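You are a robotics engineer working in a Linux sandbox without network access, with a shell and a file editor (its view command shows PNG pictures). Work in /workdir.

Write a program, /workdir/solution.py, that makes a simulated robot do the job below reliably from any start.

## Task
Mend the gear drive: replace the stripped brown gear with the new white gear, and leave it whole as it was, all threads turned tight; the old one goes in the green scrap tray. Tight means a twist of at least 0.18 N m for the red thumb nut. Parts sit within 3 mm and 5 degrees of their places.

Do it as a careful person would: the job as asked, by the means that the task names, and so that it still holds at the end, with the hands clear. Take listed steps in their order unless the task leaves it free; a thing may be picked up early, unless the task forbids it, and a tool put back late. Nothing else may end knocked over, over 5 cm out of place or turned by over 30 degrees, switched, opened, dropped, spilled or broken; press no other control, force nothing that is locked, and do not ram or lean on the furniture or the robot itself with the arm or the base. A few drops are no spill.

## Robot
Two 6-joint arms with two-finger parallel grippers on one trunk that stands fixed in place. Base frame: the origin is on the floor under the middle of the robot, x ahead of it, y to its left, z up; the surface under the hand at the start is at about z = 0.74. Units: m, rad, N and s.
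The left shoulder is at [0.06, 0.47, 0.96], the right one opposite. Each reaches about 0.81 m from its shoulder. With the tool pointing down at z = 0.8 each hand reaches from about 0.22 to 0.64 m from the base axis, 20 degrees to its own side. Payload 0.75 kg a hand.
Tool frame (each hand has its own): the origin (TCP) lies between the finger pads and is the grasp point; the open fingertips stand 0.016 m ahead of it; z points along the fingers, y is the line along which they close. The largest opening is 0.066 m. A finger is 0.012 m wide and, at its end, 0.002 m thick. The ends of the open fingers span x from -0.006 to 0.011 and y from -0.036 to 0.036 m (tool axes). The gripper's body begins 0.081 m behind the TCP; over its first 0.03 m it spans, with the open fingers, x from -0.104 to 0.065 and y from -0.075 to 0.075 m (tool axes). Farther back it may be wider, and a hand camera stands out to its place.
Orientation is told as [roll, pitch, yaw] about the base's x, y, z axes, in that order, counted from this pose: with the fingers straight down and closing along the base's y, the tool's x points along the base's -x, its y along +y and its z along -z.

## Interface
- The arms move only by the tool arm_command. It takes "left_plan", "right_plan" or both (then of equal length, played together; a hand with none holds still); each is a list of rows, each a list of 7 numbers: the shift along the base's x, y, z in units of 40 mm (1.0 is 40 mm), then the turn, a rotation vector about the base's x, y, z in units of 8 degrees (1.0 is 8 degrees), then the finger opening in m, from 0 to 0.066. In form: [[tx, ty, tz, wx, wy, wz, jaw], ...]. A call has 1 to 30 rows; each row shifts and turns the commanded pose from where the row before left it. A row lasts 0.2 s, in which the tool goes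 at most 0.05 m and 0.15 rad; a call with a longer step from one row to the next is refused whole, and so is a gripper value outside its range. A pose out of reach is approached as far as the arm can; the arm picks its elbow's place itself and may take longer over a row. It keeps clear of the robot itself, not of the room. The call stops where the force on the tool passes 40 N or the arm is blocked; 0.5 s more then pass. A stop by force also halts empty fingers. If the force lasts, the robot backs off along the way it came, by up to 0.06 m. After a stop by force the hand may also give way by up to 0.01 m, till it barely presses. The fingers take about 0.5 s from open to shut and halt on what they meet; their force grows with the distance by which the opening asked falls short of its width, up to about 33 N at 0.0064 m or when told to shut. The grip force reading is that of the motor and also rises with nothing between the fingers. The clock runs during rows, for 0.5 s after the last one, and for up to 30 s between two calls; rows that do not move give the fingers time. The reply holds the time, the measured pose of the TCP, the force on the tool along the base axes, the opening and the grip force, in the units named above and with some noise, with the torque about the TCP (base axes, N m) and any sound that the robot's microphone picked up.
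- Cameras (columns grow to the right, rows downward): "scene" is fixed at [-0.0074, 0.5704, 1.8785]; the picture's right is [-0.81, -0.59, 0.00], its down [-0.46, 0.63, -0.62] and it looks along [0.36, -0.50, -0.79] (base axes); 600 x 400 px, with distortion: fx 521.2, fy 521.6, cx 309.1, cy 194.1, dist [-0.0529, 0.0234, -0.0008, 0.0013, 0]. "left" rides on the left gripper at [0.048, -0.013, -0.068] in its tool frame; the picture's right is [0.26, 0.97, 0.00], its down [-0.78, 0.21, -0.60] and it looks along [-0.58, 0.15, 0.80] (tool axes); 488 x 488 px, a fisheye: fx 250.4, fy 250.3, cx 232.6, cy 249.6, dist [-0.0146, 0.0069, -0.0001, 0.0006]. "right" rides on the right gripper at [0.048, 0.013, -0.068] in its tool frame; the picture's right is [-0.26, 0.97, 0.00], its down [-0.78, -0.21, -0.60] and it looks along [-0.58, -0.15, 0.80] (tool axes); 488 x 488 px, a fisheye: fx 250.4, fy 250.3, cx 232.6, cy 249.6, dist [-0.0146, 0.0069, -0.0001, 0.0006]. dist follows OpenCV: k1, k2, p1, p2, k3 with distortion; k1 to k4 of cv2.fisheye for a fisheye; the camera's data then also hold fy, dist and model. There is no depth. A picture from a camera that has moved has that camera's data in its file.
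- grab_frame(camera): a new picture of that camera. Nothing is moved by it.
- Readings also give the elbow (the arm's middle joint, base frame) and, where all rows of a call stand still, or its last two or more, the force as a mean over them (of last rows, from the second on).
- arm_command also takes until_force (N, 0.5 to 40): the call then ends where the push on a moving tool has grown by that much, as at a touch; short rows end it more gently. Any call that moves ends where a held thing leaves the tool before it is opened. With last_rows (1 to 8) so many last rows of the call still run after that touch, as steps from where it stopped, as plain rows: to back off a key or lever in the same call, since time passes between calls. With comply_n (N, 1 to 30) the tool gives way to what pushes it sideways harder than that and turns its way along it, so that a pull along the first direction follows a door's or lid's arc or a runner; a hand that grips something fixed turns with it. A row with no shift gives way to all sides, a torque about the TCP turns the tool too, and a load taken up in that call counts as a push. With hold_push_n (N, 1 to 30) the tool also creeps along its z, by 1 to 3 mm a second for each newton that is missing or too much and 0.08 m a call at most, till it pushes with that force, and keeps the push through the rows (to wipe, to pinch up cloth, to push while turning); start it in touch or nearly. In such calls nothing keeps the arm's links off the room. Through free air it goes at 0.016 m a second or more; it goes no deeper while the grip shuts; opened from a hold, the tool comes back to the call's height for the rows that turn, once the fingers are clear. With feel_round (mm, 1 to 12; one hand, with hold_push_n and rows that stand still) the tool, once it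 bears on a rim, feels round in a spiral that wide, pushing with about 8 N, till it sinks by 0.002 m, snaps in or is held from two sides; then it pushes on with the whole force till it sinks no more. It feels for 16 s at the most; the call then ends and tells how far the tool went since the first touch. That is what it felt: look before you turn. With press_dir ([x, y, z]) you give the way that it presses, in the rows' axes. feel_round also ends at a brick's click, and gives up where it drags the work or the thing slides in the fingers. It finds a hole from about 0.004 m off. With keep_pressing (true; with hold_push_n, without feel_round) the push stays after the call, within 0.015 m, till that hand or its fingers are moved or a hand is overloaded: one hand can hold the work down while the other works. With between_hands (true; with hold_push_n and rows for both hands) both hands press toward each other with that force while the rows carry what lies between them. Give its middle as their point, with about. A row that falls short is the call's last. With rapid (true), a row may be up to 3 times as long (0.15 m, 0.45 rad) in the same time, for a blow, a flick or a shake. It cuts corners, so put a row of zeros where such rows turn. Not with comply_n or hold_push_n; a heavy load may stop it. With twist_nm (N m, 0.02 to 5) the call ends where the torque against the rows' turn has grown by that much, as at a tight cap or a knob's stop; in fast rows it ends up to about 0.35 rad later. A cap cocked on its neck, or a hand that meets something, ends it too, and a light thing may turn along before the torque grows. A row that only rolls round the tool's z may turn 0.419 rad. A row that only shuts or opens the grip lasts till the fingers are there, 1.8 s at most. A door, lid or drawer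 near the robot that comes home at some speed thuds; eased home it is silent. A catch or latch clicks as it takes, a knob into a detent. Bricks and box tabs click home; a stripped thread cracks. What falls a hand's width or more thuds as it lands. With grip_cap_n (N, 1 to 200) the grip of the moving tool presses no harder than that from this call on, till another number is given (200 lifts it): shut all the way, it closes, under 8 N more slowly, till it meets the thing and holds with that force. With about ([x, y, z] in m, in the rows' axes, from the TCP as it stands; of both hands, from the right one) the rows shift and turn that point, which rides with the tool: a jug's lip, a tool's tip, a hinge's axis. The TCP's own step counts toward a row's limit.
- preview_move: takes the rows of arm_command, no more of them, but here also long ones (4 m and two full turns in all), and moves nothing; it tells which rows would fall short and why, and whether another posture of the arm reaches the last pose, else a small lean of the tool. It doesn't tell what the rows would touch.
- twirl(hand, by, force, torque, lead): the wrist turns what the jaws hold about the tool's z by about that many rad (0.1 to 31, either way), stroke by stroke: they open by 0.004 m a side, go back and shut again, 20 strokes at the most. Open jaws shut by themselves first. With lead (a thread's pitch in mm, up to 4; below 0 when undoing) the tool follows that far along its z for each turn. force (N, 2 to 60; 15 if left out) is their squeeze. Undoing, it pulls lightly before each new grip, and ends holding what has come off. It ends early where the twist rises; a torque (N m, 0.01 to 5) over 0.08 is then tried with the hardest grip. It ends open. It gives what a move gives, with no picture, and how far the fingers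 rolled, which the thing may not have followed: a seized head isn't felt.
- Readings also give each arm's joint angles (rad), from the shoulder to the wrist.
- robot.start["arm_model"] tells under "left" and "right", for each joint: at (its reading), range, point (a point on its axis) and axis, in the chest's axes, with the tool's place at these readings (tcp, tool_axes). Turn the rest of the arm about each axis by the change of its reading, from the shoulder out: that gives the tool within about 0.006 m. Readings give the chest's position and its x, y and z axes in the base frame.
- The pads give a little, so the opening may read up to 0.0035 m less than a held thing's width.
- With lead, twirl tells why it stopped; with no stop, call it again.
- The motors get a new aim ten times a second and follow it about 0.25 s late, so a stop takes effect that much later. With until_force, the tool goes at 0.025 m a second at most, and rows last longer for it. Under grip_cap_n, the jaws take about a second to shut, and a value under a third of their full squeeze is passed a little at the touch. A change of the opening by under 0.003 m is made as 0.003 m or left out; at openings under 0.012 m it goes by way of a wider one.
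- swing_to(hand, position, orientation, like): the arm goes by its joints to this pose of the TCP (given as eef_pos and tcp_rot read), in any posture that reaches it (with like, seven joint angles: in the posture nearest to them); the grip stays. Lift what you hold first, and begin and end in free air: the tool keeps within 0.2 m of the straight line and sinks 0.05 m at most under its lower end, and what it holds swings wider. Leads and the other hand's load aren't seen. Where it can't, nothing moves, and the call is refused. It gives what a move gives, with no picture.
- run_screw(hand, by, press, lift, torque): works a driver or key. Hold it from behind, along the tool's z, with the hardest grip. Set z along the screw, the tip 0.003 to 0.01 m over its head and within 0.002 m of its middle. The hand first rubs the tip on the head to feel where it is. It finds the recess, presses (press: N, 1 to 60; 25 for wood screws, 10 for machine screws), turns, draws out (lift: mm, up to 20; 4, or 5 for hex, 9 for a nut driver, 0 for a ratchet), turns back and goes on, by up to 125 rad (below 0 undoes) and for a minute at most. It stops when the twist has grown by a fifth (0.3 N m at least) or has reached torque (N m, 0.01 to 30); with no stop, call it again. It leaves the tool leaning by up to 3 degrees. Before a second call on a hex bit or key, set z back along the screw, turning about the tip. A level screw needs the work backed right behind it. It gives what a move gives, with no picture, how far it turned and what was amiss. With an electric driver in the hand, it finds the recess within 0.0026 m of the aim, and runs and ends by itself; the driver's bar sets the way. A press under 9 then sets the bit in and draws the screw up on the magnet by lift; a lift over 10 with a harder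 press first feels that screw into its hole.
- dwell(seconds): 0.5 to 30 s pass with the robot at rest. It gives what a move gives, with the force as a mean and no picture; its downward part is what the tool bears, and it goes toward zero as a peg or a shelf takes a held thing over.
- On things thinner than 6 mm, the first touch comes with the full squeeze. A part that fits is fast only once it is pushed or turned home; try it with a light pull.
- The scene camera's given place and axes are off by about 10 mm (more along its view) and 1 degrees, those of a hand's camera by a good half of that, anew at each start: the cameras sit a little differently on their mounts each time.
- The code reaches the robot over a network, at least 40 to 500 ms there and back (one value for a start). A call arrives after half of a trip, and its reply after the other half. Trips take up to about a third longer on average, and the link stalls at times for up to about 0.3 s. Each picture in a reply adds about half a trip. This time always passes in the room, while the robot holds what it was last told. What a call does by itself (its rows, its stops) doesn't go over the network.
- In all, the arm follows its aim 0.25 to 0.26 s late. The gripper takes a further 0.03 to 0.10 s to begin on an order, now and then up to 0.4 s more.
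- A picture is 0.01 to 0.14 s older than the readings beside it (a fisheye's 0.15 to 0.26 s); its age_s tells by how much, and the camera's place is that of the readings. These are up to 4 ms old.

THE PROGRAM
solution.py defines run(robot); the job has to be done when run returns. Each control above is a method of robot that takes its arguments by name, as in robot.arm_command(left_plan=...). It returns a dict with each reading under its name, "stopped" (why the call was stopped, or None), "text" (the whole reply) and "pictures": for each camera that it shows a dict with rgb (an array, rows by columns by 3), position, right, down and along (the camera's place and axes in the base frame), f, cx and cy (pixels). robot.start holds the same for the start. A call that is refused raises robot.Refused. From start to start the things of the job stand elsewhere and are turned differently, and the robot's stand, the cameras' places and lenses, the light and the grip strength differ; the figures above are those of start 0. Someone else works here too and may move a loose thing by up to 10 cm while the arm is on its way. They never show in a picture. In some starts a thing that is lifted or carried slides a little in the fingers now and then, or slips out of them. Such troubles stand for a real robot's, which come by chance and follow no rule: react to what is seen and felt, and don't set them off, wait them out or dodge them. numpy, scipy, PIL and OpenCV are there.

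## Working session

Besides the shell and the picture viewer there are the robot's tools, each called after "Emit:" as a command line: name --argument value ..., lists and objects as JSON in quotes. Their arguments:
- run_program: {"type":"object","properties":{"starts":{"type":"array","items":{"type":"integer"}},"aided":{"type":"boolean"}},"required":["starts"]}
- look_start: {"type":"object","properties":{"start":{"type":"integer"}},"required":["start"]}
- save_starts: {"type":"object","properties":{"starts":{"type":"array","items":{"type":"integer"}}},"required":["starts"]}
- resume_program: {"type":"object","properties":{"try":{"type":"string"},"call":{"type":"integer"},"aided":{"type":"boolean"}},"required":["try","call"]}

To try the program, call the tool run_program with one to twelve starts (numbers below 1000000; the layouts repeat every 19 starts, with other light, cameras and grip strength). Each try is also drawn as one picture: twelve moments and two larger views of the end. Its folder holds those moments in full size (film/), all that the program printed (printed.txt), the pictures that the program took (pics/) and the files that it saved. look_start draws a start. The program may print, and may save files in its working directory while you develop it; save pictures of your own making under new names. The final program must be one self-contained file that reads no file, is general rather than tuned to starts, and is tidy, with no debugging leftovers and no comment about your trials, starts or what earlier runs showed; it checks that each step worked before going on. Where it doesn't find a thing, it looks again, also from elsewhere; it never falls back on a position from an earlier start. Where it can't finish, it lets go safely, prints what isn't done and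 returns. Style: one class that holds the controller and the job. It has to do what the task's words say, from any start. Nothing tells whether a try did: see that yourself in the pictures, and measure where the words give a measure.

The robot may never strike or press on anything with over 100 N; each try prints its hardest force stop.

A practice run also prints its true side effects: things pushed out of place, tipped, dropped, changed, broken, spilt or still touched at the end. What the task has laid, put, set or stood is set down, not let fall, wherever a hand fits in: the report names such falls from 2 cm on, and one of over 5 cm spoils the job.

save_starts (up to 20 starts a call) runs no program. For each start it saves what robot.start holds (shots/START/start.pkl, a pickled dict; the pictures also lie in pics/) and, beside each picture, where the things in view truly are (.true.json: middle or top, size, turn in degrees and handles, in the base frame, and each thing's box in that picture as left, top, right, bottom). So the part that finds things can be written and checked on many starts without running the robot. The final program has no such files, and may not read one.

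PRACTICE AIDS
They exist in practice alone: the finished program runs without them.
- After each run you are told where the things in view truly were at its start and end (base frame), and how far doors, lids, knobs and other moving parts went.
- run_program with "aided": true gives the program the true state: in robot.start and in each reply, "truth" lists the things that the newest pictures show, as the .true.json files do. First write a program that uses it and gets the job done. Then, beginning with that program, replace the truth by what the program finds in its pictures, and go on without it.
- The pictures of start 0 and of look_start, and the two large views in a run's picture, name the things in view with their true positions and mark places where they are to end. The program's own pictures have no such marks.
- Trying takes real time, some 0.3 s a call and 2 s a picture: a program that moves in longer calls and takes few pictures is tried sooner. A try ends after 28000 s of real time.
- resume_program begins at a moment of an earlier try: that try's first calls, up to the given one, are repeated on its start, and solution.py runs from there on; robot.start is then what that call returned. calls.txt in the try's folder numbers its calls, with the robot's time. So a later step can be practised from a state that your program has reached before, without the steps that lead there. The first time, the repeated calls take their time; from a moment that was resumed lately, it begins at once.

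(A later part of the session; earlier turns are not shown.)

```bash
cd /workdir && ls runs | tail -20; grep -n -E "pull|rolled|play|Mishap|Giving" runs/018_start16/log.txt | head -90
```

```text
017_start0
017_start10
017_start11
017_start13
017_start18
017_start2
017_start3
017_start5
017_start6
017_start7
017_start8
017_start9
018_start0
018_start10
018_start14
018_start15
018_start16
018_start17
018_start18
018_start6
58:   rolled yaw -2.45 t 90.4 right [ -3.2 -20.9  64.1]  F [1.5, 3.5, 0.6] Mz -0.09 g 0.0245 33.7 T [0.424, -0.009, 0.822] -121.0 0
62:   rolled yaw -2.46 t 101.4 right [ -3.  -21.1  64.4]  F [4.1, 6.3, -2.3] Mz -0.1 g 0.0241 32.7 T [0.424, -0.009, 0.823] -155.0 0
66:   rolled yaw -2.45 t 112.3 right [ -3.8 -21.7  66.8]  F [8.3, 10.2, -0.7] Mz -0.1 g 0.0241 32.8 T [0.424, -0.009, 0.824] 175.0 0
70:   rolled yaw -2.45 t 123.3 right [ -3.1 -21.2  66.5]  F [2.9, 5.7, -4.7] Mz -0.07 g 0.0241 32.7 T [0.424, -0.009, 0.825] 145.0 0
74:   rolled yaw -2.45 t 134.3 right [ -3.6 -21.4  67.1]  F [11.8, 17.6, 0.0] Mz -0.1 g 0.0241 32.8 T [0.424, -0.009, 0.826] 115.0 0
78:   rolled yaw -2.45 t 145.2 right [ -2.9 -20.9  68.6]  F [8.9, 11.1, -2.4] Mz -0.09 g 0.0241 32.6 T [0.424, -0.009, 0.826] 85.0 0
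82:   rolled yaw -2.45 t 157.2 right [ -3.4 -21.1  70.2]  F [12.3, 15.6, -0.3] Mz -0.07 g 0.0241 33.0 T [0.424, -0.009, 0.828] 55.0 5
83:   before pull t 157.2 right [ -3.4 -21.1  70.2]  F [12.3, 15.6, -0.3] Mz -0.07 g 0.0241 33.0 T [0.424, -0.009, 0.828] 55.0 5
84:     play [0. 0. 7. 0. 0. 0.] t 158.3 right [ -4.  -22.1  71.8]  F [5.2, 6.8, -5.5] Mz -0.05 g 0.0241 33.0 T [0.423, -0.009, 0.829] 55.0 5
85:     play [-0. -0. -7. -0. -0. -0.] t 159.1 right [ -3.4 -21.4  71.3]  F [10.9, 14.1, -0.4] Mz -0.07 g 0.0241 33.1 T [0.424, -0.009, 0.829] 55.0 5
86:   after pull False t 159.1 right [ -3.4 -21.4  71.3]  F [10.9, 14.1, -0.4] Mz -0.07 g 0.0241 33.1 T [0.424, -0.009, 0.829] 55.0 5
90:   rolled yaw -2.45 t 172.3 right [ -2.7 -21.   69.9]  F [13.6, 18.0, -1.7] Mz -0.06 g 0.0245 33.3 T [0.424, -0.009, 0.828] 28.0 1
91:   before pull t 172.3 right [ -2.7 -21.   69.9]  F [13.6, 18.0, -1.7] Mz -0.06 g 0.0245 33.3 T [0.424, -0.009, 0.828] 28.0 1
92:     play [0. 0. 7. 0. 0. 0.] t 173.4 right [ -2.8 -21.3  70.9]  F [4.6, 6.4, -7.0] Mz -0.06 g 0.0245 33.0 T [0.424, -0.009, 0.829] 28.0 1
93:     play [-0. -0. -7. -0. -0. -0.] t 174.2 right [ -2.8 -21.3  70.9]  F [11.3, 16.8, -1.5] Mz -0.08 g 0.0245 32.8 T [0.424, -0.009, 0.829] 28.0 1
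94:   after pull False t 174.2 right [ -2.8 -21.3  70.9]  F [11.3, 16.8, -1.5] Mz -0.08 g 0.0245 32.8 T [0.424, -0.009, 0.829] 28.0 1
98:   rolled yaw -2.46 t 189.8 right [ -2.9 -21.   69.5]  F [6.3, 9.2, -3.8] Mz -0.09 g 0.0245 32.5 T [0.424, -0.009, 0.829] 0.0 1
99:   before pull t 189.8 right [ -2.9 -21.   69.5]  F [6.3, 9.2, -3.8] Mz -0.09 g 0.0245 32.5 T [0.424, -0.009, 0.829] 0.0 1
100:     play [0. 0. 7. 0. 0. 0.] t 190.8 right [ -2.9 -21.4  71.9]  F [0.8, 1.9, -7.4] Mz -0.09 g 0.0245 33.0 T [0.424, -0.009, 0.831] 0.0 1
101:     play [-0. -0. -7. -0. -0. -0.] t 191.7 right [ -2.8 -21.5  72.3]  F [-1.1, -1.0, -1.8] Mz -0.08 g 0.0245 32.9 T [0.424, -0.009, 0.832] 0.0 1
102:   after pull False t 191.7 right [ -2.8 -21.5  72.3]  F [-1.1, -1.0, -1.8] Mz -0.08 g 0.0245 32.9 T [0.424, -0.009, 0.832] 0.0 1
106:   rolled yaw -2.46 t 204.0 right [ -2.8 -20.9  71.2]  F [12.1, 17.4, 0.2] Mz -0.1 g 0.0245 32.8 T [0.424, -0.008, 0.827] -30.0 1
107:   before pull t 204.0 right [ -2.8 -20.9  71.2]  F [12.1, 17.4, 0.2] Mz -0.1 g 0.0245 32.8 T [0.424, -0.008, 0.827] -30.0 1
108:     play [0. 0. 7. 0. 0. 0.] t 205.1 right [ -3.1 -21.5  72.9]  F [7.1, 8.2, -4.6] Mz -0.03 g 0.0245 32.9 T [0.424, -0.009, 0.829] -30.0 1
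109:     play [-0. -0. -7. -0. -0. -0.] t 205.9 right [ -3.2 -21.3  71. ]  F [12.2, 16.8, -0.1] Mz -0.07 g 0.0245 33.0 T [0.424, -0.009, 0.827] -31.0 1
110:   after pull False t 205.9 right [ -3.2 -21.3  71. ]  F [12.2, 16.8, -0.1] Mz -0.07 g 0.0245 33.0 T [0.424, -0.009, 0.827] -31.0 1
114:   rolled yaw -2.44 t 218.9 right [ -5.  -16.6  73.6]  F [10.0, 15.7, 2.0] Mz -0.07 g 0.0245 32.4 T [0.422, -0.004, 0.833] -58.0 2
115:   before pull t 218.9 right [ -5.  -16.6  73.6]  F [10.0, 15.7, 2.0] Mz -0.07 g 0.0245 32.4 T [0.422, -0.004, 0.833] -58.0 2
116:     play [0. 0. 7. 0. 0. 0.] t 220.0 right [ -4.7 -20.7  73.6]  F [3.5, 5.5, -2.1] Mz -0.09 g 0.0245 33.2 T [0.422, -0.008, 0.833] -58.0 1
117:     play [-0. -0. -7. -0. -0. -0.] t 220.8 right [ -3.7 -19.3  73.4]  F [10.6, 14.8, 1.7] Mz -0.07 g 0.0245 32.9 T [0.424, -0.007, 0.833] -58.0 2
118:   after pull False t 220.8 right [ -3.7 -19.3  73.4]  F [10.6, 14.8, 1.7] Mz -0.07 g 0.0245 32.9 T [0.424, -0.007, 0.833] -58.0 2
122:   rolled yaw -2.45 t 234.8 right [ -3.3 -21.2  69.8]  F [13.1, 16.3, -1.6] Mz -0.13 g 0.0248 32.5 T [0.424, -0.008, 0.827] -85.0 2
123:   before pull t 234.8 right [ -3.3 -21.2  69.8]  F [13.1, 16.3, -1.6] Mz -0.13 g 0.0248 32.5 T [0.424, -0.008, 0.827] -85.0 2
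124:     play [0. 0. 7. 0. 0. 0.] t 235.8 right [ -3.7 -21.9  72.2]  F [2.6, 3.5, -5.8] Mz -0.07 g 0.0248 33.3 T [0.424, -0.009, 0.83] -85.0 1
125:     play [-0. -0. -7. -0. -0. -0.] t 236.7 right [ -3.3 -21.1  72.3]  F [1.1, 1.9, -0.8] Mz -0.11 g 0.0248 32.8 T [0.424, -0.009, 0.83] -85.0 2
126:   after pull False t 236.7 right [ -3.3 -21.1  72.3]  F [1.1, 1.9, -0.8] Mz -0.11 g 0.0248 32.8 T [0.424, -0.009, 0.83] -85.0 2
130:   rolled yaw -2.45 t 248.9 right [ -4.1 -22.   67.3]  F [8.9, 12.6, 0.3] Mz -0.09 g 0.0248 33.1 T [0.424, -0.008, 0.827] -112.0 1
131:   before pull t 248.9 right [ -4.1 -22.   67.3]  F [8.9, 12.6, 0.3] Mz -0.09 g 0.0248 33.1 T [0.424, -0.008, 0.827] -112.0 1
132:     play [0. 0. 7. 0. 0. 0.] t 250.0 right [ -4.1 -22.1  69.6]  F [1.3, 3.5, -4.5] Mz -0.07 g 0.0248 33.0 T [0.424, -0.008, 0.829] -112.0 1
133:     play [-0. -0. -7. -0. -0. -0.] t 250.9 right [ -3.9 -21.9  70. ]  F [6.3, 6.8, 2.0] Mz -0.04 g 0.0248 33.1 T [0.425, -0.008, 0.83] -112.0 1
134:   after pull False t 250.9 right [ -3.9 -21.9  70. ]  F [6.3, 6.8, 2.0] Mz -0.04 g 0.0248 33.1 T [0.425, -0.008, 0.83] -112.0 1
138:   rolled yaw -2.46 t 265.5 right [ -3.2 -21.3  67.2]  F [9.5, 14.0, -2.2] Mz -0.09 g 0.0248 33.1 T [0.424, -0.008, 0.827] -140.0 1
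139:   before pull t 265.5 right [ -3.2 -21.3  67.2]  F [9.5, 14.0, -2.2] Mz -0.09 g 0.0248 33.1 T [0.424, -0.008, 0.827] -140.0 1
140:     play [0. 0. 7. 0. 0. 0.] t 266.7 right [ -4.2 -22.5  69.4]  F [1.1, 1.5, -5.7] Mz -0.05 g 0.0248 33.3 T [0.424, -0.009, 0.829] -140.0 1
141:     play [-0. -0. -7. -0. -0. -0.] t 267.6 right [ -3.2 -21.8  69.9]  F [-1.5, -0.1, -1.6] Mz -0.06 g 0.0248 33.6 T [0.425, -0.009, 0.83] -140.0 1
142:   after pull False t 267.6 right [ -3.2 -21.8  69.9]  F [-1.5, -0.1, -1.6] Mz -0.06 g 0.0248 33.6 T [0.425, -0.009, 0.83] -140.0 1
146:   rolled yaw -2.45 t 281.0 right [ -3.7 -21.4  70.1]  F [11.0, 13.8, 0.5] Mz -0.09 g 0.0248 32.6 T [0.424, -0.008, 0.827] -166.0 0
147:   before pull t 281.0 right [ -3.7 -21.4  70.1]  F [11.0, 13.8, 0.5] Mz -0.09 g 0.0248 32.6 T [0.424, -0.008, 0.827] -166.0 0
148:     play [0. 0. 7. 0. 0. 0.] t 282.1 right [ -4.2 -21.9  70.7]  F [2.3, 3.8, -4.4] Mz -0.05 g 0.0248 33.4 T [0.424, -0.009, 0.828] -166.0 0
149:     play [-0. -0. -7. -0. -0. -0.] t 282.9 right [ -3.9 -21.7  69.9]  F [12.6, 15.3, -0.1] Mz -0.06 g 0.0248 32.8 T [0.424, -0.008, 0.827] -166.0 1
150:   after pull False t 282.9 right [ -3.9 -21.7  69.9]  F [12.6, 15.3, -0.1] Mz -0.06 g 0.0248 32.8 T [0.424, -0.008, 0.827] -166.0 1
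154:   rolled yaw -2.46 t 296.3 right [ -3.6 -21.5  67.4]  F [10.3, 15.1, 0.0] Mz -0.04 g 0.0245 33.5 T [0.424, -0.008, 0.827] 170.0 1
155:   before pull t 296.3 right [ -3.6 -21.5  67.4]  F [10.3, 15.1, 0.0] Mz -0.04 g 0.0245 33.5 T [0.424, -0.008, 0.827] 170.0 1
156:     play [0. 0. 7. 0. 0. 0.] t 297.4 right [ -3.6 -21.1  69.3]  F [-1.6, -0.7, -4.7] Mz -0.04 g 0.0245 33.1 T [0.424, -0.008, 0.829] 170.0 1
157:     play [-0. -0. -7. -0. -0. -0.] t 298.3 right [ -3.3 -21.   69.6]  F [5.0, 7.7, -0.8] Mz -0.05 g 0.0245 33.1 T [0.424, -0.008, 0.829] 170.0 1
158:   after pull False t 298.3 right [ -3.3 -21.   69.6]  F [5.0, 7.7, -0.8] Mz -0.05 g 0.0245 33.1 T [0.424, -0.008, 0.829] 170.0 1
159:Giving up: the red thumb nut would not come off.
```

```bash
cd /workdir && for s in 0 6 10 14 15 17 18; do echo == $s; grep -E "pull|  play \[0. 0. 7|Mishap|Giving" runs/018_start$s/log.txt | cut -c1-200 | head -30; done
```

```text
== 0
   before pull t 171.2 right [ -2.9 -20.3  69.6]  F [9.2, 9.7, -0.7] Mz -0.12 g 0.0244 32.9 T [0.424, -0.058, 0.827] 75.0 0
     play [0. 0. 7. 0. 0. 0.] t 172.3 right [ -3.7 -21.1  72.2]  F [3.5, 3.7, -6.0] Mz -0.07 g 0.0244 33.0 T [0.424, -0.059, 0.83] 75.0 0
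   after pull False t 173.1 right [ -2.8 -20.5  70.6]  F [10.1, 11.5, -2.5] Mz -0.11 g 0.0244 32.7 T [0.424, -0.059, 0.828] 75.0 0
   before pull t 184.4 right [ -3.1 -20.7  68.2]  F [2.6, 3.3, -3.5] Mz -0.12 g 0.0241 32.9 T [0.424, -0.059, 0.827] 49.0 1
     play [0. 0. 7. 0. 0. 0.] t 185.4 right [ -3.5 -21.1  70.4]  F [3.4, 3.1, -8.1] Mz -0.13 g 0.0241 33.4 T [0.424, -0.059, 0.83] 49.0 1
   after pull False t 186.3 right [ -2.7 -20.2  70.8]  F [9.8, 11.3, -2.5] Mz -0.12 g 0.0241 33.1 T [0.424, -0.059, 0.83] 49.0 0
   before pull t 199.8 right [ -3.8 -20.8  70.1]  F [2.8, 2.6, -0.6] Mz -0.12 g 0.0244 32.4 T [0.424, -0.058, 0.827] 20.0 0
     play [0. 0. 7. 0. 0. 0.] t 200.8 right [ -4.3 -21.4  70.3]  F [2.0, 1.0, -5.3] Mz -0.09 g 0.0244 33.3 T [0.424, -0.059, 0.827] 20.0 0
   after pull False t 201.7 right [ -3.4 -20.9  70.6]  F [5.3, 6.4, -0.1] Mz -0.07 g 0.0244 32.8 T [0.424, -0.058, 0.827] 20.0 0
   before pull t 213.8 right [ -3.9 -20.9  67.8]  F [8.8, 10.9, -0.9] Mz -0.1 g 0.0244 32.7 T [0.424, -0.058, 0.827] -7.0 0
     play [0. 0. 7. 0. 0. 0.] t 214.8 right [ -3.6 -20.7  71.2]  F [8.2, 10.6, -4.6] Mz -0.06 g 0.0244 32.9 T [0.424, -0.058, 0.831] -7.0 0
   after pull True t 216.3 right [ -1.  -19.   86.9]  F [-0.9, -1.0, -4.6] Mz -0.01 g 0.0244 33.4 
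   before pull t 487.8 right [ -2.  -22.6  66. ]  F [11.2, 10.6, -1.5] Mz 0.09 g 0.0244 33.3 T [0.424, -0.059, 0.825] -131.0 0
     play [0. 0. 7. 0. 0. 0.] t 488.8 right [ -2.2 -22.6  66.1]  F [12.6, 12.2, -8.8] Mz 0.13 g 0.0244 33.2 T [0.424, -0.059, 0.825] -131.0 0
   after pull False t 489.7 right [ -2.  -22.6  66. ]  F [9.9, 10.8, -2.8] Mz 0.07 g 0.0244 33.2 T [0.424, -0.059, 0.825] -131.0 0
== 6
   before pull t 173.1 right [ -3.  -20.3  69.1]  F [9.6, 9.2, 0.3] Mz -0.08 g 0.0244 32.4 T [0.424, -0.109, 0.827] 74.0 1
     play [0. 0. 7. 0. 0. 0.] t 174.3 right [ -3.3 -21.   73.6]  F [4.8, 4.6, -4.2] Mz -0.03 g 0.0244 32.9 T [0.423, -0.109, 0.832] 75.0 1
   after pull True t 175.9 right [ -2.8 -20.1  85.1]  F [0.0, 0.5, -5.2] Mz -0.06 g 0.0244 33.3 
   before pull t 464.2 right [ -2.  -21.4  67. ]  F [8.3, 7.8, -0.4] Mz 0.16 g 0.024 33.1 T [0.424, -0.109, 0.825] -20.0 0
     play [0. 0. 7. 0. 0. 0.] t 465.4 right [ -2.2 -21.4  67.1]  F [10.4, 8.9, -8.5] Mz 0.13 g 0.024 32.7 T [0.424, -0.109, 0.825] -20.0 0
   after pull False t 466.4 right [ -2.1 -21.4  67.1]  F [8.4, 7.0, 0.2] Mz 0.07 g 0.024 32.9 T [0.424, -0.109, 0.825] -20.0 0
== 10
   before pull t 153.3 right [ -2.7 -20.7  69.5]  F [13.1, 15.1, -1.8] Mz -0.1 g 0.0248 33.2 T [0.424, -0.008, 0.829] 64.0 1
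     play [0. 0. 7. 0. 0. 0.] t 154.3 right [ -3.1 -21.9  73.1]  F [2.6, 4.3, -4.5] Mz -0.04 g 0.0248 32.4 T [0.423, -0.01, 0.832] 64.0 1
   after pull True t 155.7 right [ -1.5 -19.9  88.8]  F [0.0, -0.4, -4.5] Mz 0.0 g 0.0248 32.8 
   before pull t 421.5 right [ -1.2 -20.9  67. ]  F [6.6, 7.5, -0.4] Mz 0.11 g 0.0244 32.9 T [0.424, -0.009, 0.825] 110.0 0
     play [0. 0. 7. 0. 0. 0.] t 422.4 right [ -1.5 -21.1  67.2]  F [-9.3, -11.1, -10.2] Mz 0.05 g 0.0244 32.6 T [0.424, -0.009, 0.825] 110.0 0
   after pull False t 423.2 right [ -1.3 -20.9  67. ]  F [9.3, 10.3, -0.7] Mz 0.03 g 0.0244 33.6 T [0.424, -0.009, 0.825] 110.0 0
Mishap: the hand is held off its place.
== 14
   before pull t 166.8 right [ -3.2 -21.   70.6]  F [2.9, 5.6, -2.4] Mz -0.1 g 0.0244 32.7 T [0.424, -0.109, 0.827] 75.0 1
     play [0. 0. 7. 0. 0. 0.] t 167.8 right [ -3.5 -21.2  72.6]  F [2.6, 3.3, -6.5] Mz -0.06 g 0.0244 33.0 T [0.423, -0.109, 0.829] 75.0 1
   after pull False t 168.6 right [ -2.9 -20.5  72.9]  F [5.2, 6.3, -2.1] Mz -0.07 g 0.0244 33.2 T [0.424, -0.109, 0.829] 75.0 1
   before pull t 180.3 right [ -3.2 -20.3  69. ]  F [8.0, 8.7, -4.4] Mz -0.1 g 0.0242 33.1 T [0.424, -0.108, 0.827] 48.0 0
     play [0. 0. 7. 0. 0. 0.] t 181.3 right [ -3.6 -21.3  72.7]  F [2.2, 3.5, -6.7] Mz -0.13 g 0.0242 32.4 T [0.423, -0.109, 0.831] 48.0 0
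   after pull True t 182.6 right [ -2.3 -20.1  86.1]  F [-0.5, 0.2, -5.1] Mz -0.04 g 0.0242 33.2 
   before pull t 431.1 right [ -2.  -22.8  68.2]  F [8.3, 7.3, -0.4] Mz 0.07 g 0.0248 32.5 T [0.424, -0.109, 0.825] -61.0 0
     play [0. 0. 7. 0. 0. 0.] t 432.1 right [ -2.2 -22.9  68.3]  F [8.5, 7.7, -8.1] Mz 0.05 g 0.0248 32.9 T [0.424, -0.109, 0.825] -61.0 0
   after pull False t 432.9 right [ -2.1 -22.9  68.2]  F [8.5, 6.9, -0.2] Mz 0.08 g 0.0248 33.1 T [0.424, -0.109, 0.825] -61.0 0
== 15
   before pull t 167.7 right [ -3.3 -20.9  69.6]  F [8.7, 12.6, -0.5] Mz -0.1 g 0.0249 33.0 T [0.424, -0.059, 0.827] 71.0 0
     play [0. 0. 7. 0. 0. 0.] t 168.7 right [ -3.3 -21.4  73.3]  F [3.7, 5.3, -4.9] Mz -0.08 g 0.0249 32.8 T [0.424, -0.059, 0.831] 71.0 0
   after pull True t 170.1 right [ -3.3 -21.5  85. ]  F [1.2, 0.3, -5.5] Mz -0.1 g 0.0249 33.5 
   before pull t 433.4 right [ -1.2 -21.8  68.1]  F [11.2, 13.7, 0.0] Mz 0.12 g 0.0249 32.6 T [0.424, -0.059, 0.825] -53.0 0
     play [0. 0. 7. 0. 0. 0.] t 434.4 right [ -1.4 -21.8  68.2]  F [7.7, 8.2, -9.1] Mz 0.15 g 0.0249 33.2 T [0.424, -0.059, 0.825] -53.0 0
   after pull False t 435.2 right [ -1.3 -21.8  68. ]  F [12.1, 12.7, 0.3] Mz 0.13 g 0.0249 33.1 T [0.424, -0.059, 0.825] -53.0 0
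== 17
   before pull t 208.6 right [ -2.8 -20.5  68.9]  F [10.0, 11.7, 0.7] Mz -0.1 g 0.0244 33.1 T [0.424, -0.058, 0.827] 76.0 1
     play [0. 0. 7. 0. 0. 0.] t 209.9 right [ -3.4 -21.3  71.4]  F [1.9, 3.6, -5.1] Mz -0.05 g 0.0244 33.2 T [0.424, -0.059, 0.83] 76.0 0
   after pull False t 211.1 right [ -2.5 -20.6  72. ]  F [5.9, 7.4, -1.5] Mz -0.05 g 0.0244 32.8 T [0.424, -0.058, 0.83] 76.0 1
   before pull t 226.2 right [ -3.  -20.5  70.7]  F [8.2, 10.4, 1.7] Mz -0.1 g 0.0242 32.9 T [0.424, -0.058, 0.827] 46.0 0
     play [0. 0. 7. 0. 0. 0.] t 227.6 right [ -3.5 -21.   71.7]  F [2.2, 4.3, -5.0] Mz -0.11 g 0.0242 33.4 T [0.424, -0.059, 0.828] 46.0 0
   after pull False t 228.7 right [ -3.  -20.7  70.6]  F [9.5, 11.2, -1.3] Mz -0.06 g 0.0242 32.8 T [0.424, -0.058, 0.827] 46.0 0
   before pull t 243.8 right [ -2.  -19.9  70.2]  F [9.2, 12.3, -3.1] Mz -0.05 g 0.0242 33.0 T [0.424, -0.058, 0.83] 16.0 1
     play [0. 0. 7. 0. 0. 0.] t 245.2 right [ -3.1 -21.2  73.7]  F [3.3, 3.2, -4.6] Mz -0.05 g 0.0242 33.5 T [0.423, -0.06, 0.833] 16.0 1
   after pull True t 246.9 right [ -0.9 -18.7  87.7]  F [2.8, 6.2, -4.0] Mz -0.09 g 0.0242 32.8 
Mishap: the red thumb nut did not go all the way down.
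   before pull t 590.7 right [ -1.5 -21.7  66.3]  F [6.3, 6.7, -1.3] Mz 0.14 g 0.0242 32.9 T [0.424, -0.059, 0.825] -104.0 0
     play [0. 0. 7. 0. 0. 0.] t 592.0 right [ -1.7 -21.7  66.4]  F [2.5, 2.7, -9.7] Mz 0.11 g 0.0242 33.2 T [0.424, -0.059, 0.825] -104.0 0
   after pull False t 593.2 right [ -1.6 -21.7  66.4]  F [4.2, 2.4, -1.6] Mz 0.12 g 0.0242 32.6 T [0.424, -0.059, 0.825] -104.0 0
Giving up: the brown gear was not found.
== 18
   before pull t 163.9 left [ -0.6 -16.5  71.8]  F [10.5, -10.2, 1.2] Mz -0.07 g 0.0243 32.8 T [0.424, 0.042, 0.827] 75.0 1
     play [0. 0. 7. 0. 0. 0.] t 165.0 left [ -1.  -16.5  72.1]  F [4.5, -4.8, 0.3] Mz -0.07 g 0.0243 32.8 T [0.424, 0.042, 0.827] 75.0 1
   after pull False t 165.8 left [ -1.  -16.6  72.2]  F [5.1, -5.4, 0.5] Mz -0.04 g 0.0243 33.4 T [0.424, 0.042, 0.827] 75.0 1
   before pull t 177.9 left [ -1.3 -15.7  71.2]  F [8.8, -8.9, -0.6] Mz -0.09 g 0.0243 32.5 T [0.424, 0.042, 0.827] 47.0 1
     play [0. 0. 7. 0. 0. 0.] t 179.0 left [ -1.9 -15.7  72.3]  F [1.8, -2.0, -0.4] Mz -0.07 g 0.0243 32.7 T [0.424, 0.042, 0.828] 47.0 1
   after pull False t 179.9 left [ -1.8 -15.7  71.5]  F [5.8, -5.3, 0.1] Mz -0.07 g 0.0243 33.3 T [0.424, 0.042, 0.828] 47.0 1
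   before pull t 194.6 left [ -1.8 -14.4  69.3]  F [6.0, -6.9, -0.3] Mz -0.06 g 0.0246 33.1 T [0.424, 0.041, 0.827] 20.0 0
     play [0. 0. 7. 0. 0. 0.] t 195.7 left [ -2.4 -13.8  70. ]  F [1.8, -1.5, -5.3] Mz -0.08 g 0.0246 33.0 T [0.424, 0.042, 0.828] 20.0 0
   after pull False t 196.5 left [ -1.9 -14.4  70.5]  F [6.6, -6.7, -1.0] Mz -0.05 g 0.0246 32.6 T [0.424, 0.041, 0.828] 20.0 0
   before pull t 208.9 left [ -1.6 -14.6  67.3]  F [11.6, -12.5, -1.6] Mz -0.07 g 0.0246 33.5 T [0.424, 0.042, 0.827] -10.0 1
     play [0. 0. 7. 0. 0. 0.] t 210.0 left [ -2.3 -14.2  69.8]  F [3.2, -2.4, -6.0] Mz -0.03 g 0.0246 32.9 T [0.424, 0.042, 0.829] -10.0 0
   after pull False t 210.9 left [ -1.7 -15.2  69.8]  F [8.1, -7.4, -1.7] Mz -0.07 g 0.0246 33.5 T [0.424, 0.041, 0.83] -10.0 1
   before pull t 222.9 left [ -1.  -15.9  70.2]  F [3.9, -3.9, -1.2] Mz -0.05 g 0.0246 33.1 T [0.424, 0.041, 0.827] -38.0 1
     play [0. 0. 7. 0. 0. 0.] t 224.0 left [ -1.8 -15.5  71.4]  F [1.4, -2.4, -3.6] Mz -0.13 g 0.0246 33.0 T [0.424, 0.041, 0.828] -38.0 1
   after pull False t 224.9 left [ -1.2 -16.1  70.1]  F [10.7, -11.2, -0.5] Mz -0.08 g 0.0246 33.3 T [0.424, 0.041, 0.827] -38.0 1
   before pull t 237.0 left [ -1.3 -15.8  70.5]  F [8.9, -9.7, 1.2] Mz -0.07 g 0.0248 32.5 T [0.424, 0.041, 0.827] -66.0 0
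     play [0. 0. 7. 0. 0. 0.] t 238.1 left [ -1.6 -15.   72.5]  F [0.2, -0.4, -4.3] Mz -0.06 g 0.0248 33.1 T [0.424, 0.042, 0.829] -66.0 0
   after pull False t 239.0 left [ -0.9 -15.8  72.5]  F [4.4, -6.0, -0.6] Mz -0.06 g 0.0248 33.0 T [0.425, 0.041, 0.829] -66.0 0
   before pull t 251.2 left [ -1.7 -15.5  70.5]  F [0.3, 0.3, -0.1] Mz -0.14 g 0.0248 33.0 T [0.424, 0.042, 0.827] -96.0 0
     play [0. 0. 7. 0. 0. 0.] t 252.2 left [ -1.4 -15.5  73.8]  F [11.0, -11.6, -2.0] Mz -0.07 g 0.0248 32.8 T [0.424, 0.042, 0.831] -95.0 0
   after pull True t 253.7 left [ -1.3 -15.3  83.1]  F [1.9, -0.6, -5.0] Mz -0.07 g 0.0248 33.3 
   before pull t 527.6 left [ -3.2 -16.5  67.6]  F [3.3, -5.1, -0.2] Mz 0.11 g 0.0246 33.5 T [0.424, 0.041, 0.825] -130.0 0
     play [0. 0. 7. 0. 0. 0.] t 528.7 left [ -3.4 -16.4  67.8]  F [-0.7, -0.9, -8.8] Mz 0.1 g 0.0246 32.8 T [0.424, 0.041, 0.825] -131.0 0
   after pull False t 529.7 left [ -3.2 -16.4  67.6]  F [6.8, -11.4, 0.8] Mz 0.09 g 0.0246 32.9 T [0.424, 0.041, 0.825] -131.0 0
```

```bash
cd /workdir; grep -n -B14 -A8 "held off" runs/018_start10/log.txt | cut -c1-220
```

```text
235-   rolled yaw -1.99 t 438.9 right [ -1.6 -21.9  67.3]  F [-2.1, -3.0, -0.4] Mz 0.13 g 0.0244 32.8 T [0.424, -0.009, 0.824] 139.0 0
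236-   open t 439.9 right [ -1.2 -21.4  67.4]  F [9.8, 11.7, -2.0] Mz 0.03 g 0.0403 0.0 T [0.424, -0.009, 0.824] 139.0 0
237-     settle [0.2 1.4 1.4 0.5 0.1 0.2] -> [ 0.5 -0.3  1.2] 1.2s
238-   shut t 445.8 right [ -3.  -20.9  65.4]  F [7.7, 10.3, -0.6] Mz -0.12 g 0.0244 33.4 T [0.424, -0.009, 0.824] 140.0 0
239-   rolled yaw -1.99 t 453.0 right [ -1.7 -22.3  64.5]  F [4.6, 5.5, 0.8] Mz 0.13 g 0.0244 33.5 T [0.424, -0.009, 0.823] 170.0 0
240-   open t 453.9 right [ -1.7 -22.3  64.6]  F [4.4, 5.6, -2.8] Mz 0.03 g 0.0403 0.0 T [0.424, -0.009, 0.823] 170.0 0
241-     settle [-0.9  0.  -0.5  0.   0.3  0.2] -> [-0.9  0.  -0.5] 0.0s
242-   shut t 458.7 right [ -3.  -21.3  66.4]  F [-11.5, -12.2, -4.3] Mz -0.08 g 0.0244 32.7 T [0.424, -0.009, 0.823] 171.0 0
243-   rolled yaw -1.99 t 466.4 right [ -1.2 -22.   64.9]  F [8.7, 9.7, 0.2] Mz 0.13 g 0.0244 33.2 T [0.424, -0.009, 0.822] -160.0 0
244-   open t 467.3 right [  0.2 -21.5  64.3]  F [13.9, 15.7, -2.5] Mz 0.1 g 0.0403 0.2 T [0.424, -0.009, 0.822] -160.0 0
245-     settle [-0.4  0.7  0.4  0.1  0.2 -0.1] -> [-0.4  0.7  0.4] 0.0s
246-   shut t 472.1 right [ -3.5 -21.6  64.8]  F [-7.9, -6.6, -3.0] Mz -0.09 g 0.0244 33.6 T [0.424, -0.009, 0.822] -159.0 0
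247-   rolled yaw -1.99 t 478.9 right [ -1.6 -22.9  63.7]  F [12.2, 13.5, -0.3] Mz 0.11 g 0.0244 32.6 T [0.424, -0.009, 0.821] -130.0 0
248-   open t 479.8 right [ -1.4 -22.1  66. ]  F [3.5, 3.0, -1.7] Mz 0.1 g 0.0403 0.1 T [0.424, -0.009, 0.821] -130.0 0
249:Mishap: the hand is held off its place.
250-MARK screw t 488.5
251-    fit 76 v47 drive n=159 share=0.77 [ 0.1 -0.1  0.2 -0.1  0.   0.1]
252-    fit 77 v47 nut n=67 share=0.72 [ 0.1 -0.2  0.1  0.  -0.  -0. ]
253-   = nut mid [ 0.4267 -0.0169  0.8202] tilt 0 iou 0.92 share 0.72  T [0.424, -0.009, 0.821] -130.0 0
254-     settle [ 1.3 -1.4  0.5  0.2 -0.4 -0.4] -> [0.2 0.3 0.2] 1.2s
255-   shut t 500.9 right [ -3.7 -21.8  63.4]  F [-2.3, -2.0, -2.2] Mz 0.0 g 0.0244 32.5 T [0.424, -0.009, 0.821] -130.0 0
256-   STOP t 505.1 stopped in row 15 (right hand): the torque grew by the amount asked; the commanded pose is now the measured on
257-   rolled yaw -0.24 t 505.1 right [  4.4 -19.8  62.6]  F [-3.2, -1.6, -0.2] Mz -0.47 g 0.0244 33.1 T [0.424, -0.009, 0.821] 1.0 0
```

```bash
cd /workdir && cat off.py t27.py t24.py res.py marks.sh; grep -n -B12 -A12 "did not go all" runs/018_start17/log.txt | cut -c1-220
```

```text
"""offline helpers"""
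import pickle, numpy as np, cv2, os
OFFLINE=True
exec(open('/workdir/core.py').read()); exec(open('/workdir/dev.py').read())
from plot import grid
from ld import bgr, zoom
Dev.draw=False
def load(run):
    out=[]
    for i,(v,s) in enumerate(pickle.load(open(f'/workdir/runs/{run}/views.pkl','rb'))):
        v=dict(v); v['image']=cv2.GaussianBlur(v['rgb'].astype(np.float32),(0,0),0.6); v['n']=i
        if 'bare' not in s:   # old format
            z=np.packbits(np.zeros(MAP_SHAPE,bool)); s.update(bare=z,covered=z,pinch=None,held=None,grip=None,hand=v['hand'],nut_rise=0.0,last_seen={},calibrated={v['hand']},resting=set())
            for a in s['arm'].values(): a.update(shoulder=a['points'][1],wrist=apply(inverse(a['tool']),a['points'][4]))
        m=Dev.restore(None,s); m.sightings=[]
        out.append((m,v))
    return out
def overlay(m,v,pose,edges,box,f=4,g=0.7,col=(0,255,0)):
    im=zoom(bgr(v,g),*box,f,step=0)
    for u in m.project(v,apply(pose,edges[:,:3])):
        cv2.circle(im,(int(((u[0]-box[0]+.5)*f-.5)*8),int(((u[1]-box[1]+.5)*f-.5)*8)),8,col,-1,cv2.LINE_AA,3)
    return im
def shown(m,v,part,P):
    E=m.outline(part,P); return E[m.visible(v,apply(P,E[:,:3]),{**m.in_camera(v),part:P})]
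def around(m,v,p,r):
    u=m.project(v,np.asarray(p)[None])[0].round().astype(int); u=np.clip(u,r,487-r); return [u[0]-r,u[1]-r,u[0]+r,u[1]+r]
PAL={'table':(120,170,200),'nut':(0,0,255),'bridge':(255,0,0),'tray':(0,200,0),'brown':(0,110,255),'black':(120,0,120),'white':(255,255,255)}
def classes(m,v):
    im=np.zeros_like(v['rgb']); im[m.blind(v)]=40
    for k,c in PAL.items(): im[m.colours(v)[k]]=c
    return im
class Fake:
    def __init__(s,start): s.start=start
from off import *
for run,pairs in (('017_start0',[(18,19),(21,22)]),('017_start10',[(22,23)]),('017_start18',[(40,41),(49,50)]),('017_start6',[(62,63),(38,39)])):
  L=load(run)
  for ii in pairs:
    for part in ('black','nut','brown'):
        m=L[ii[0]][0]; m.quiet=True; m.forget(part)
        for place,odd in m.candidates(L[ii[0]][1],part):
            R=[]; m.tell=lambda *a:R.append(a)
            p=m.recognise([L[i][1] for i in ii],part,place); R.sort(key=lambda a:-a[4])
            print(run,ii,part,place.round(3),round(odd,2),None if p is None else (p[:3,3].round(4),round(np.degrees(tilt_of(p)))),[np.round(a[2:],2) for a in R[:1]])
from off import *
import sys
run=sys.argv[1]; t0,t1=map(float,sys.argv[2:4])
m=Dev.restore(None,f'runs/{run}/mark_end.pkl')
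for k in pickle.load(open(f'runs/{run}/moves.pkl','rb')):
    if t0<k['t']<t1:
        h=k['h']; f=lambda q:m.forward(h,q+m.offsets(h))[0]
        print(k['t'],len(k['Q']),'S' if k['stop'] else ' ','want',(difference(f(k['Q'][-1]),f(k['q0']))*K)[:3].round(1),'err',(difference(f(k['q1']),f(k['Q'][-1]))*K)[:3].round(1),'dq',((k['Q'][-1]-k['q0'])*1e3).round()[:3],'eq',((k['q1']-k['Q'][-1])*1e3).round()[:5],'q',k['q1'][1:3].round(2),'str %.3f'%m.stretch(h,f(k['q1'])))
def run(robot):
    m = Dev.restore(robot, '/workdir/runs/RUN/mark_MARK.pkl')
    def job():
        for part, where in STEPS[FROM:]:
            m.bring(part, where)
        m.leave()
    guarded(m, job)
#!/bin/bash
# prints the call number for each mark of a run
r=${1:-$(ls runs | tail -1)}
grep '^MARK' runs/$r/log.txt | while read a n b t; do echo "$r $n t=$t call $(awk -v t=$t '$2<=t+0.001{c=$1} END{print c}' runs/$r/calls.txt)"; done
218-    fit 70 v43 nut n=66 share=0.78 [-0.1 -0.5  0.1 -0.   0.   0. ]
219-   = nut mid [ 0.335  -0.0522  0.7469] tilt 0 iou 0.87 share 0.78  T [0.34, -0.056, 0.748] -148.0 0
220-    fit 71 v44 nut n=66 share=0.70 [-0.3  0.4  0.1 -0.   0.  -0. ]
221-   = nut mid [ 0.3354 -0.0526  0.747 ] tilt 0 iou 0.89 share 0.70  T [0.34, -0.056, 0.748] -148.0 0
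222-     settle [-0.5 -0.4 -0.8 -0.   0.1  0. ] -> [-0.5 -0.4 -0.8] 0.0s
223-   shut t 514.8 right [-80.1 -13.4  -9.2]  F [-6.6, -8.9, 3.3] Mz -0.06 g 0.0249 32.3 
224-  aim seat [ 0.4188 -0.0543  0.8186] tilt 0 z [ 0. -0. -1.] grip [ 4.1  0.  10.8] pitch 0.1
225-   grip merits [1.67 1.25 1.32 1.08 1.33 1.04 1.34] slid 0.4 swung 0.5
226-    fit 72 v45 held n=57 share=0.00 
227-  aim seat [ 0.4188 -0.0543  0.8186] tilt 0 z [ 0. -0. -1.] grip [ 4.1  0.  10.8] pitch 0.1
228-     settle [ 1.4 -1.  -2.  -0.  -0.1 -0.2] -> [ 1.6 -1.1  0.3] 4.6s
229-   STOP t 532.8 stopped in row 5 (right hand): the force on the tool changed by as much as was asked; the commanded pose now l
230:Mishap: the red thumb nut did not go all the way down.
231-  aim seat [ 0.4188 -0.0543  0.8186] tilt 0 z [ 0. -0. -1.] grip [ 4.1  0.  10.8] pitch 0.1
232-   grip merits [1.69 1.23 1.33 1.09 1.32 1.01 1.31] slid 0.4 swung 0.4
233-    fit 73 v46 held n=57 share=0.00 
234-  aim seat [ 0.4188 -0.0543  0.8186] tilt 0 z [ 0. -0. -1.] grip [ 4.1  0.  10.8] pitch 0.1
235-     settle [ 2.   1.6  2.8  0.6 -0.5  0. ] -> [ 0.5 -0.   1.1] 3.2s
236-   STOP t 551.9 stopped in row 5 (right hand): the force on the tool changed by as much as was asked; the commanded pose now l
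237-   open t 553.2 right [  3.  -16.2  69.6]  F [-1.1, -0.1, 0.2] Mz 0.0 g 0.0407 0.0 
238-    fit 74 v47 nut n=67 share=0.77 [-0.2  0.3 -0.  -0.  -0.   0. ]
239-   = nut mid [ 0.4186 -0.0541  0.8267] tilt 0 iou 0.92 share 0.77  T [0.424, -0.059, 0.827] -163.0 0
240-MARK screw t 555.6
241-    fit 75 v48 drive n=147 share=0.77 [-0.1 -0.2  0.2 -0.   0.2  0.1]
242-    fit 76 v48 nut n=66 share=0.79 [-0.1  0.1  0.2  0.  -0.   0. ]
```

```bash
cd /workdir && python t24.py 018_start10 470 490; echo; python t24.py 018_start17 515 553
```

```text
471.1 15   want [-3.   0.6  0.3] err [ 0.4 -0.7 -0.4] dq [ 7. -7. 13.] eq [ 0. -2.  5. -4. -4.] q [0.97 0.75] str 0.583
478.9 20   want [ 2.1 -0.3 -1.1] err [-0.2 -1.   0.1] dq [-4.  3. -3.] eq [-3. -2.  3.  6.  2.] q [0.97 0.75] str 0.583
483.6 15   want [-1.3  1.2 -2.4] err [-0.   0.4 -2.4] dq [ 5. -0.  8.] eq [ 4.  2.  4. -9. -8.] q [0.97 0.75] str 0.583
484.8 1   want [ 0.  -0.3  1.9] err [-0.1  0.8  3.8] dq [-3. -2. -3.] eq [  0.  -2. -10.   3.  10.] q [0.97 0.74] str 0.584
486.0 1   want [ 0.1 -0.7 -2.7] err [-0.3 -0.4 -4.7] dq [-1.  1.  7.] eq [ -1.   3.  11.   2. -13.] q [0.97 0.76] str 0.583
487.1 1   want [0.2 0.2 3.3] err [2.4 1.4 6.8] dq [ 0. -2. -7.] eq [ -0.  -2. -19.  -5.  12.] q [0.97 0.73] str 0.585
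488.5 2   want [ 0.  0. 10.] err [-0.4 -0.9 -3.4] dq [ -0.  -8. -18.] eq [-0.  6. -0. -0.  2.] q [0.97 0.71] str 0.586

516.6 2   want [-0.  -0.   7.5] err [0.4 0.  0.7] dq [  0. -15.  -0.] eq [-0. -2.  1. -2. -1.] q [0.78 1.38] str 0.505
520.1 11   want [82.6 -2.2 96.3] err [ 0.5 -3.1 -1.2] dq [-126.   32. -411.] eq [-4. -2.  8. -2.  1.] q [0.81 0.97] str 0.562
522.7 1   want [-0.5  3.1 -4.8] err [-2.7  2.1 -4. ] dq [4. 8. 1.] eq [ 5.  5.  4.  2. -7.] q [0.82 0.98] str 0.561
524.2 1   want [ 2.7 -2.1 -2. ] err [ 2.1 -2.  -0.4] dq [-5.  1.  5.] eq [-4. -1.  4. -3. -4.] q [0.82 0.99] str 0.560
525.8 1   want [-2.1  2.  -4.6] err [-1.4  1.   2. ] dq [4. 7. 3.] eq [ 2. -1. -4.  2.  7.] q [0.83 0.99] str 0.560
527.3 1   want [ 1.1 -0.8 -1.6] err [ 1.5 -1.8 -0.3] dq [-2.  1.  4.] eq [-4.  0.  1. -1.  1.] q [0.83 0.99] str 0.560
528.8 1   want [-1.   1.2  0. ] err [-2.4  1.6 -0.2] dq [ 3. -0.  0.] eq [ 5.  2. -3. -1.  4.] q [0.83 0.99] str 0.560
530.4 1   want [ 1.7 -1.   0. ] err [-1.1  0.8 -0.2] dq [-4. -1.  2.] eq [ 2.  1. -1.  0.  1.] q [0.83 0.99] str 0.560
532.8 3 S want [  1.6  -1.1 -11. ] err [0.2 2.4 8.5] dq [-3. 12. 15.] eq [  2.  -8. -15.   1.  15.] q [0.83 0.99] str 0.560
535.0 3   want [-0.2 -2.4 -8.5] err [0.6 2.8 8.4] dq [-2.  8. 15.] eq [  2. -10.  -9.   1.   6.] q [0.83 1.  ] str 0.559
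536.8 2   want [-0.  -0.   8.1] err [-0.9 -2.6 -7.7] dq [  0.  -9. -11.] eq [-1.  8. 12. -1. -7.] q [0.83 1.  ] str 0.559
538.5 2   want [-0. -0. 10.] err [-1.3 -1.8 -4.2] dq [  0. -11. -14.] eq [-0.  4.  7. -0. -1.] q [0.82 0.99] str 0.560
540.5 3   want [ 1.6  1.6 13.7] err [ 0.9  1.  -0.6] dq [ -1. -12. -25.] eq [-0.  6. -9.  0.  2.] q [0.82 0.96] str 0.564
543.1 1   want [-0.9 -1.  -5.4] err [ 0.9 -0.2  1.8] dq [ 0.  0. 18.] eq [-2. -5.  3.  2. -3.] q [0.81 0.98] str 0.561
544.7 1   want [-0.9  0.2 -7.8] err [ 0.1 -1.1  1.2] dq [ 2. 11.  6.] eq [-1. -6.  7. -2. -2.] q [0.82 0.99] str 0.560
546.2 1   want [-0.1  1.1 -6.2] err [-2.  -1.6 -2.8] dq [ 1. 11.  0.] eq [ 1.  4.  3. -0.  6.] q [0.83 0.99] str 0.559
547.8 1   want [1.6 1.2 2.2] err [2.  4.6 4.7] dq [-1. -3. -2.] eq [  1.   3. -22.   4.   4.] q [0.83 0.97] str 0.562
549.4 1   want [-1.3 -3.4 -3.3] err [-0.8 -0.9 -1.9] dq [-1. -3. 17.] eq [ 1.  3.  2. -4.  2.] q [0.83 0.99] str 0.560
551.9 3 S want [  0.5  -0.  -10.2] err [0.3 0.  2.3] dq [-2. 10. 17.] eq [-1. -7.  5.  1. -4.] q [0.84 1.01] str 0.557
```

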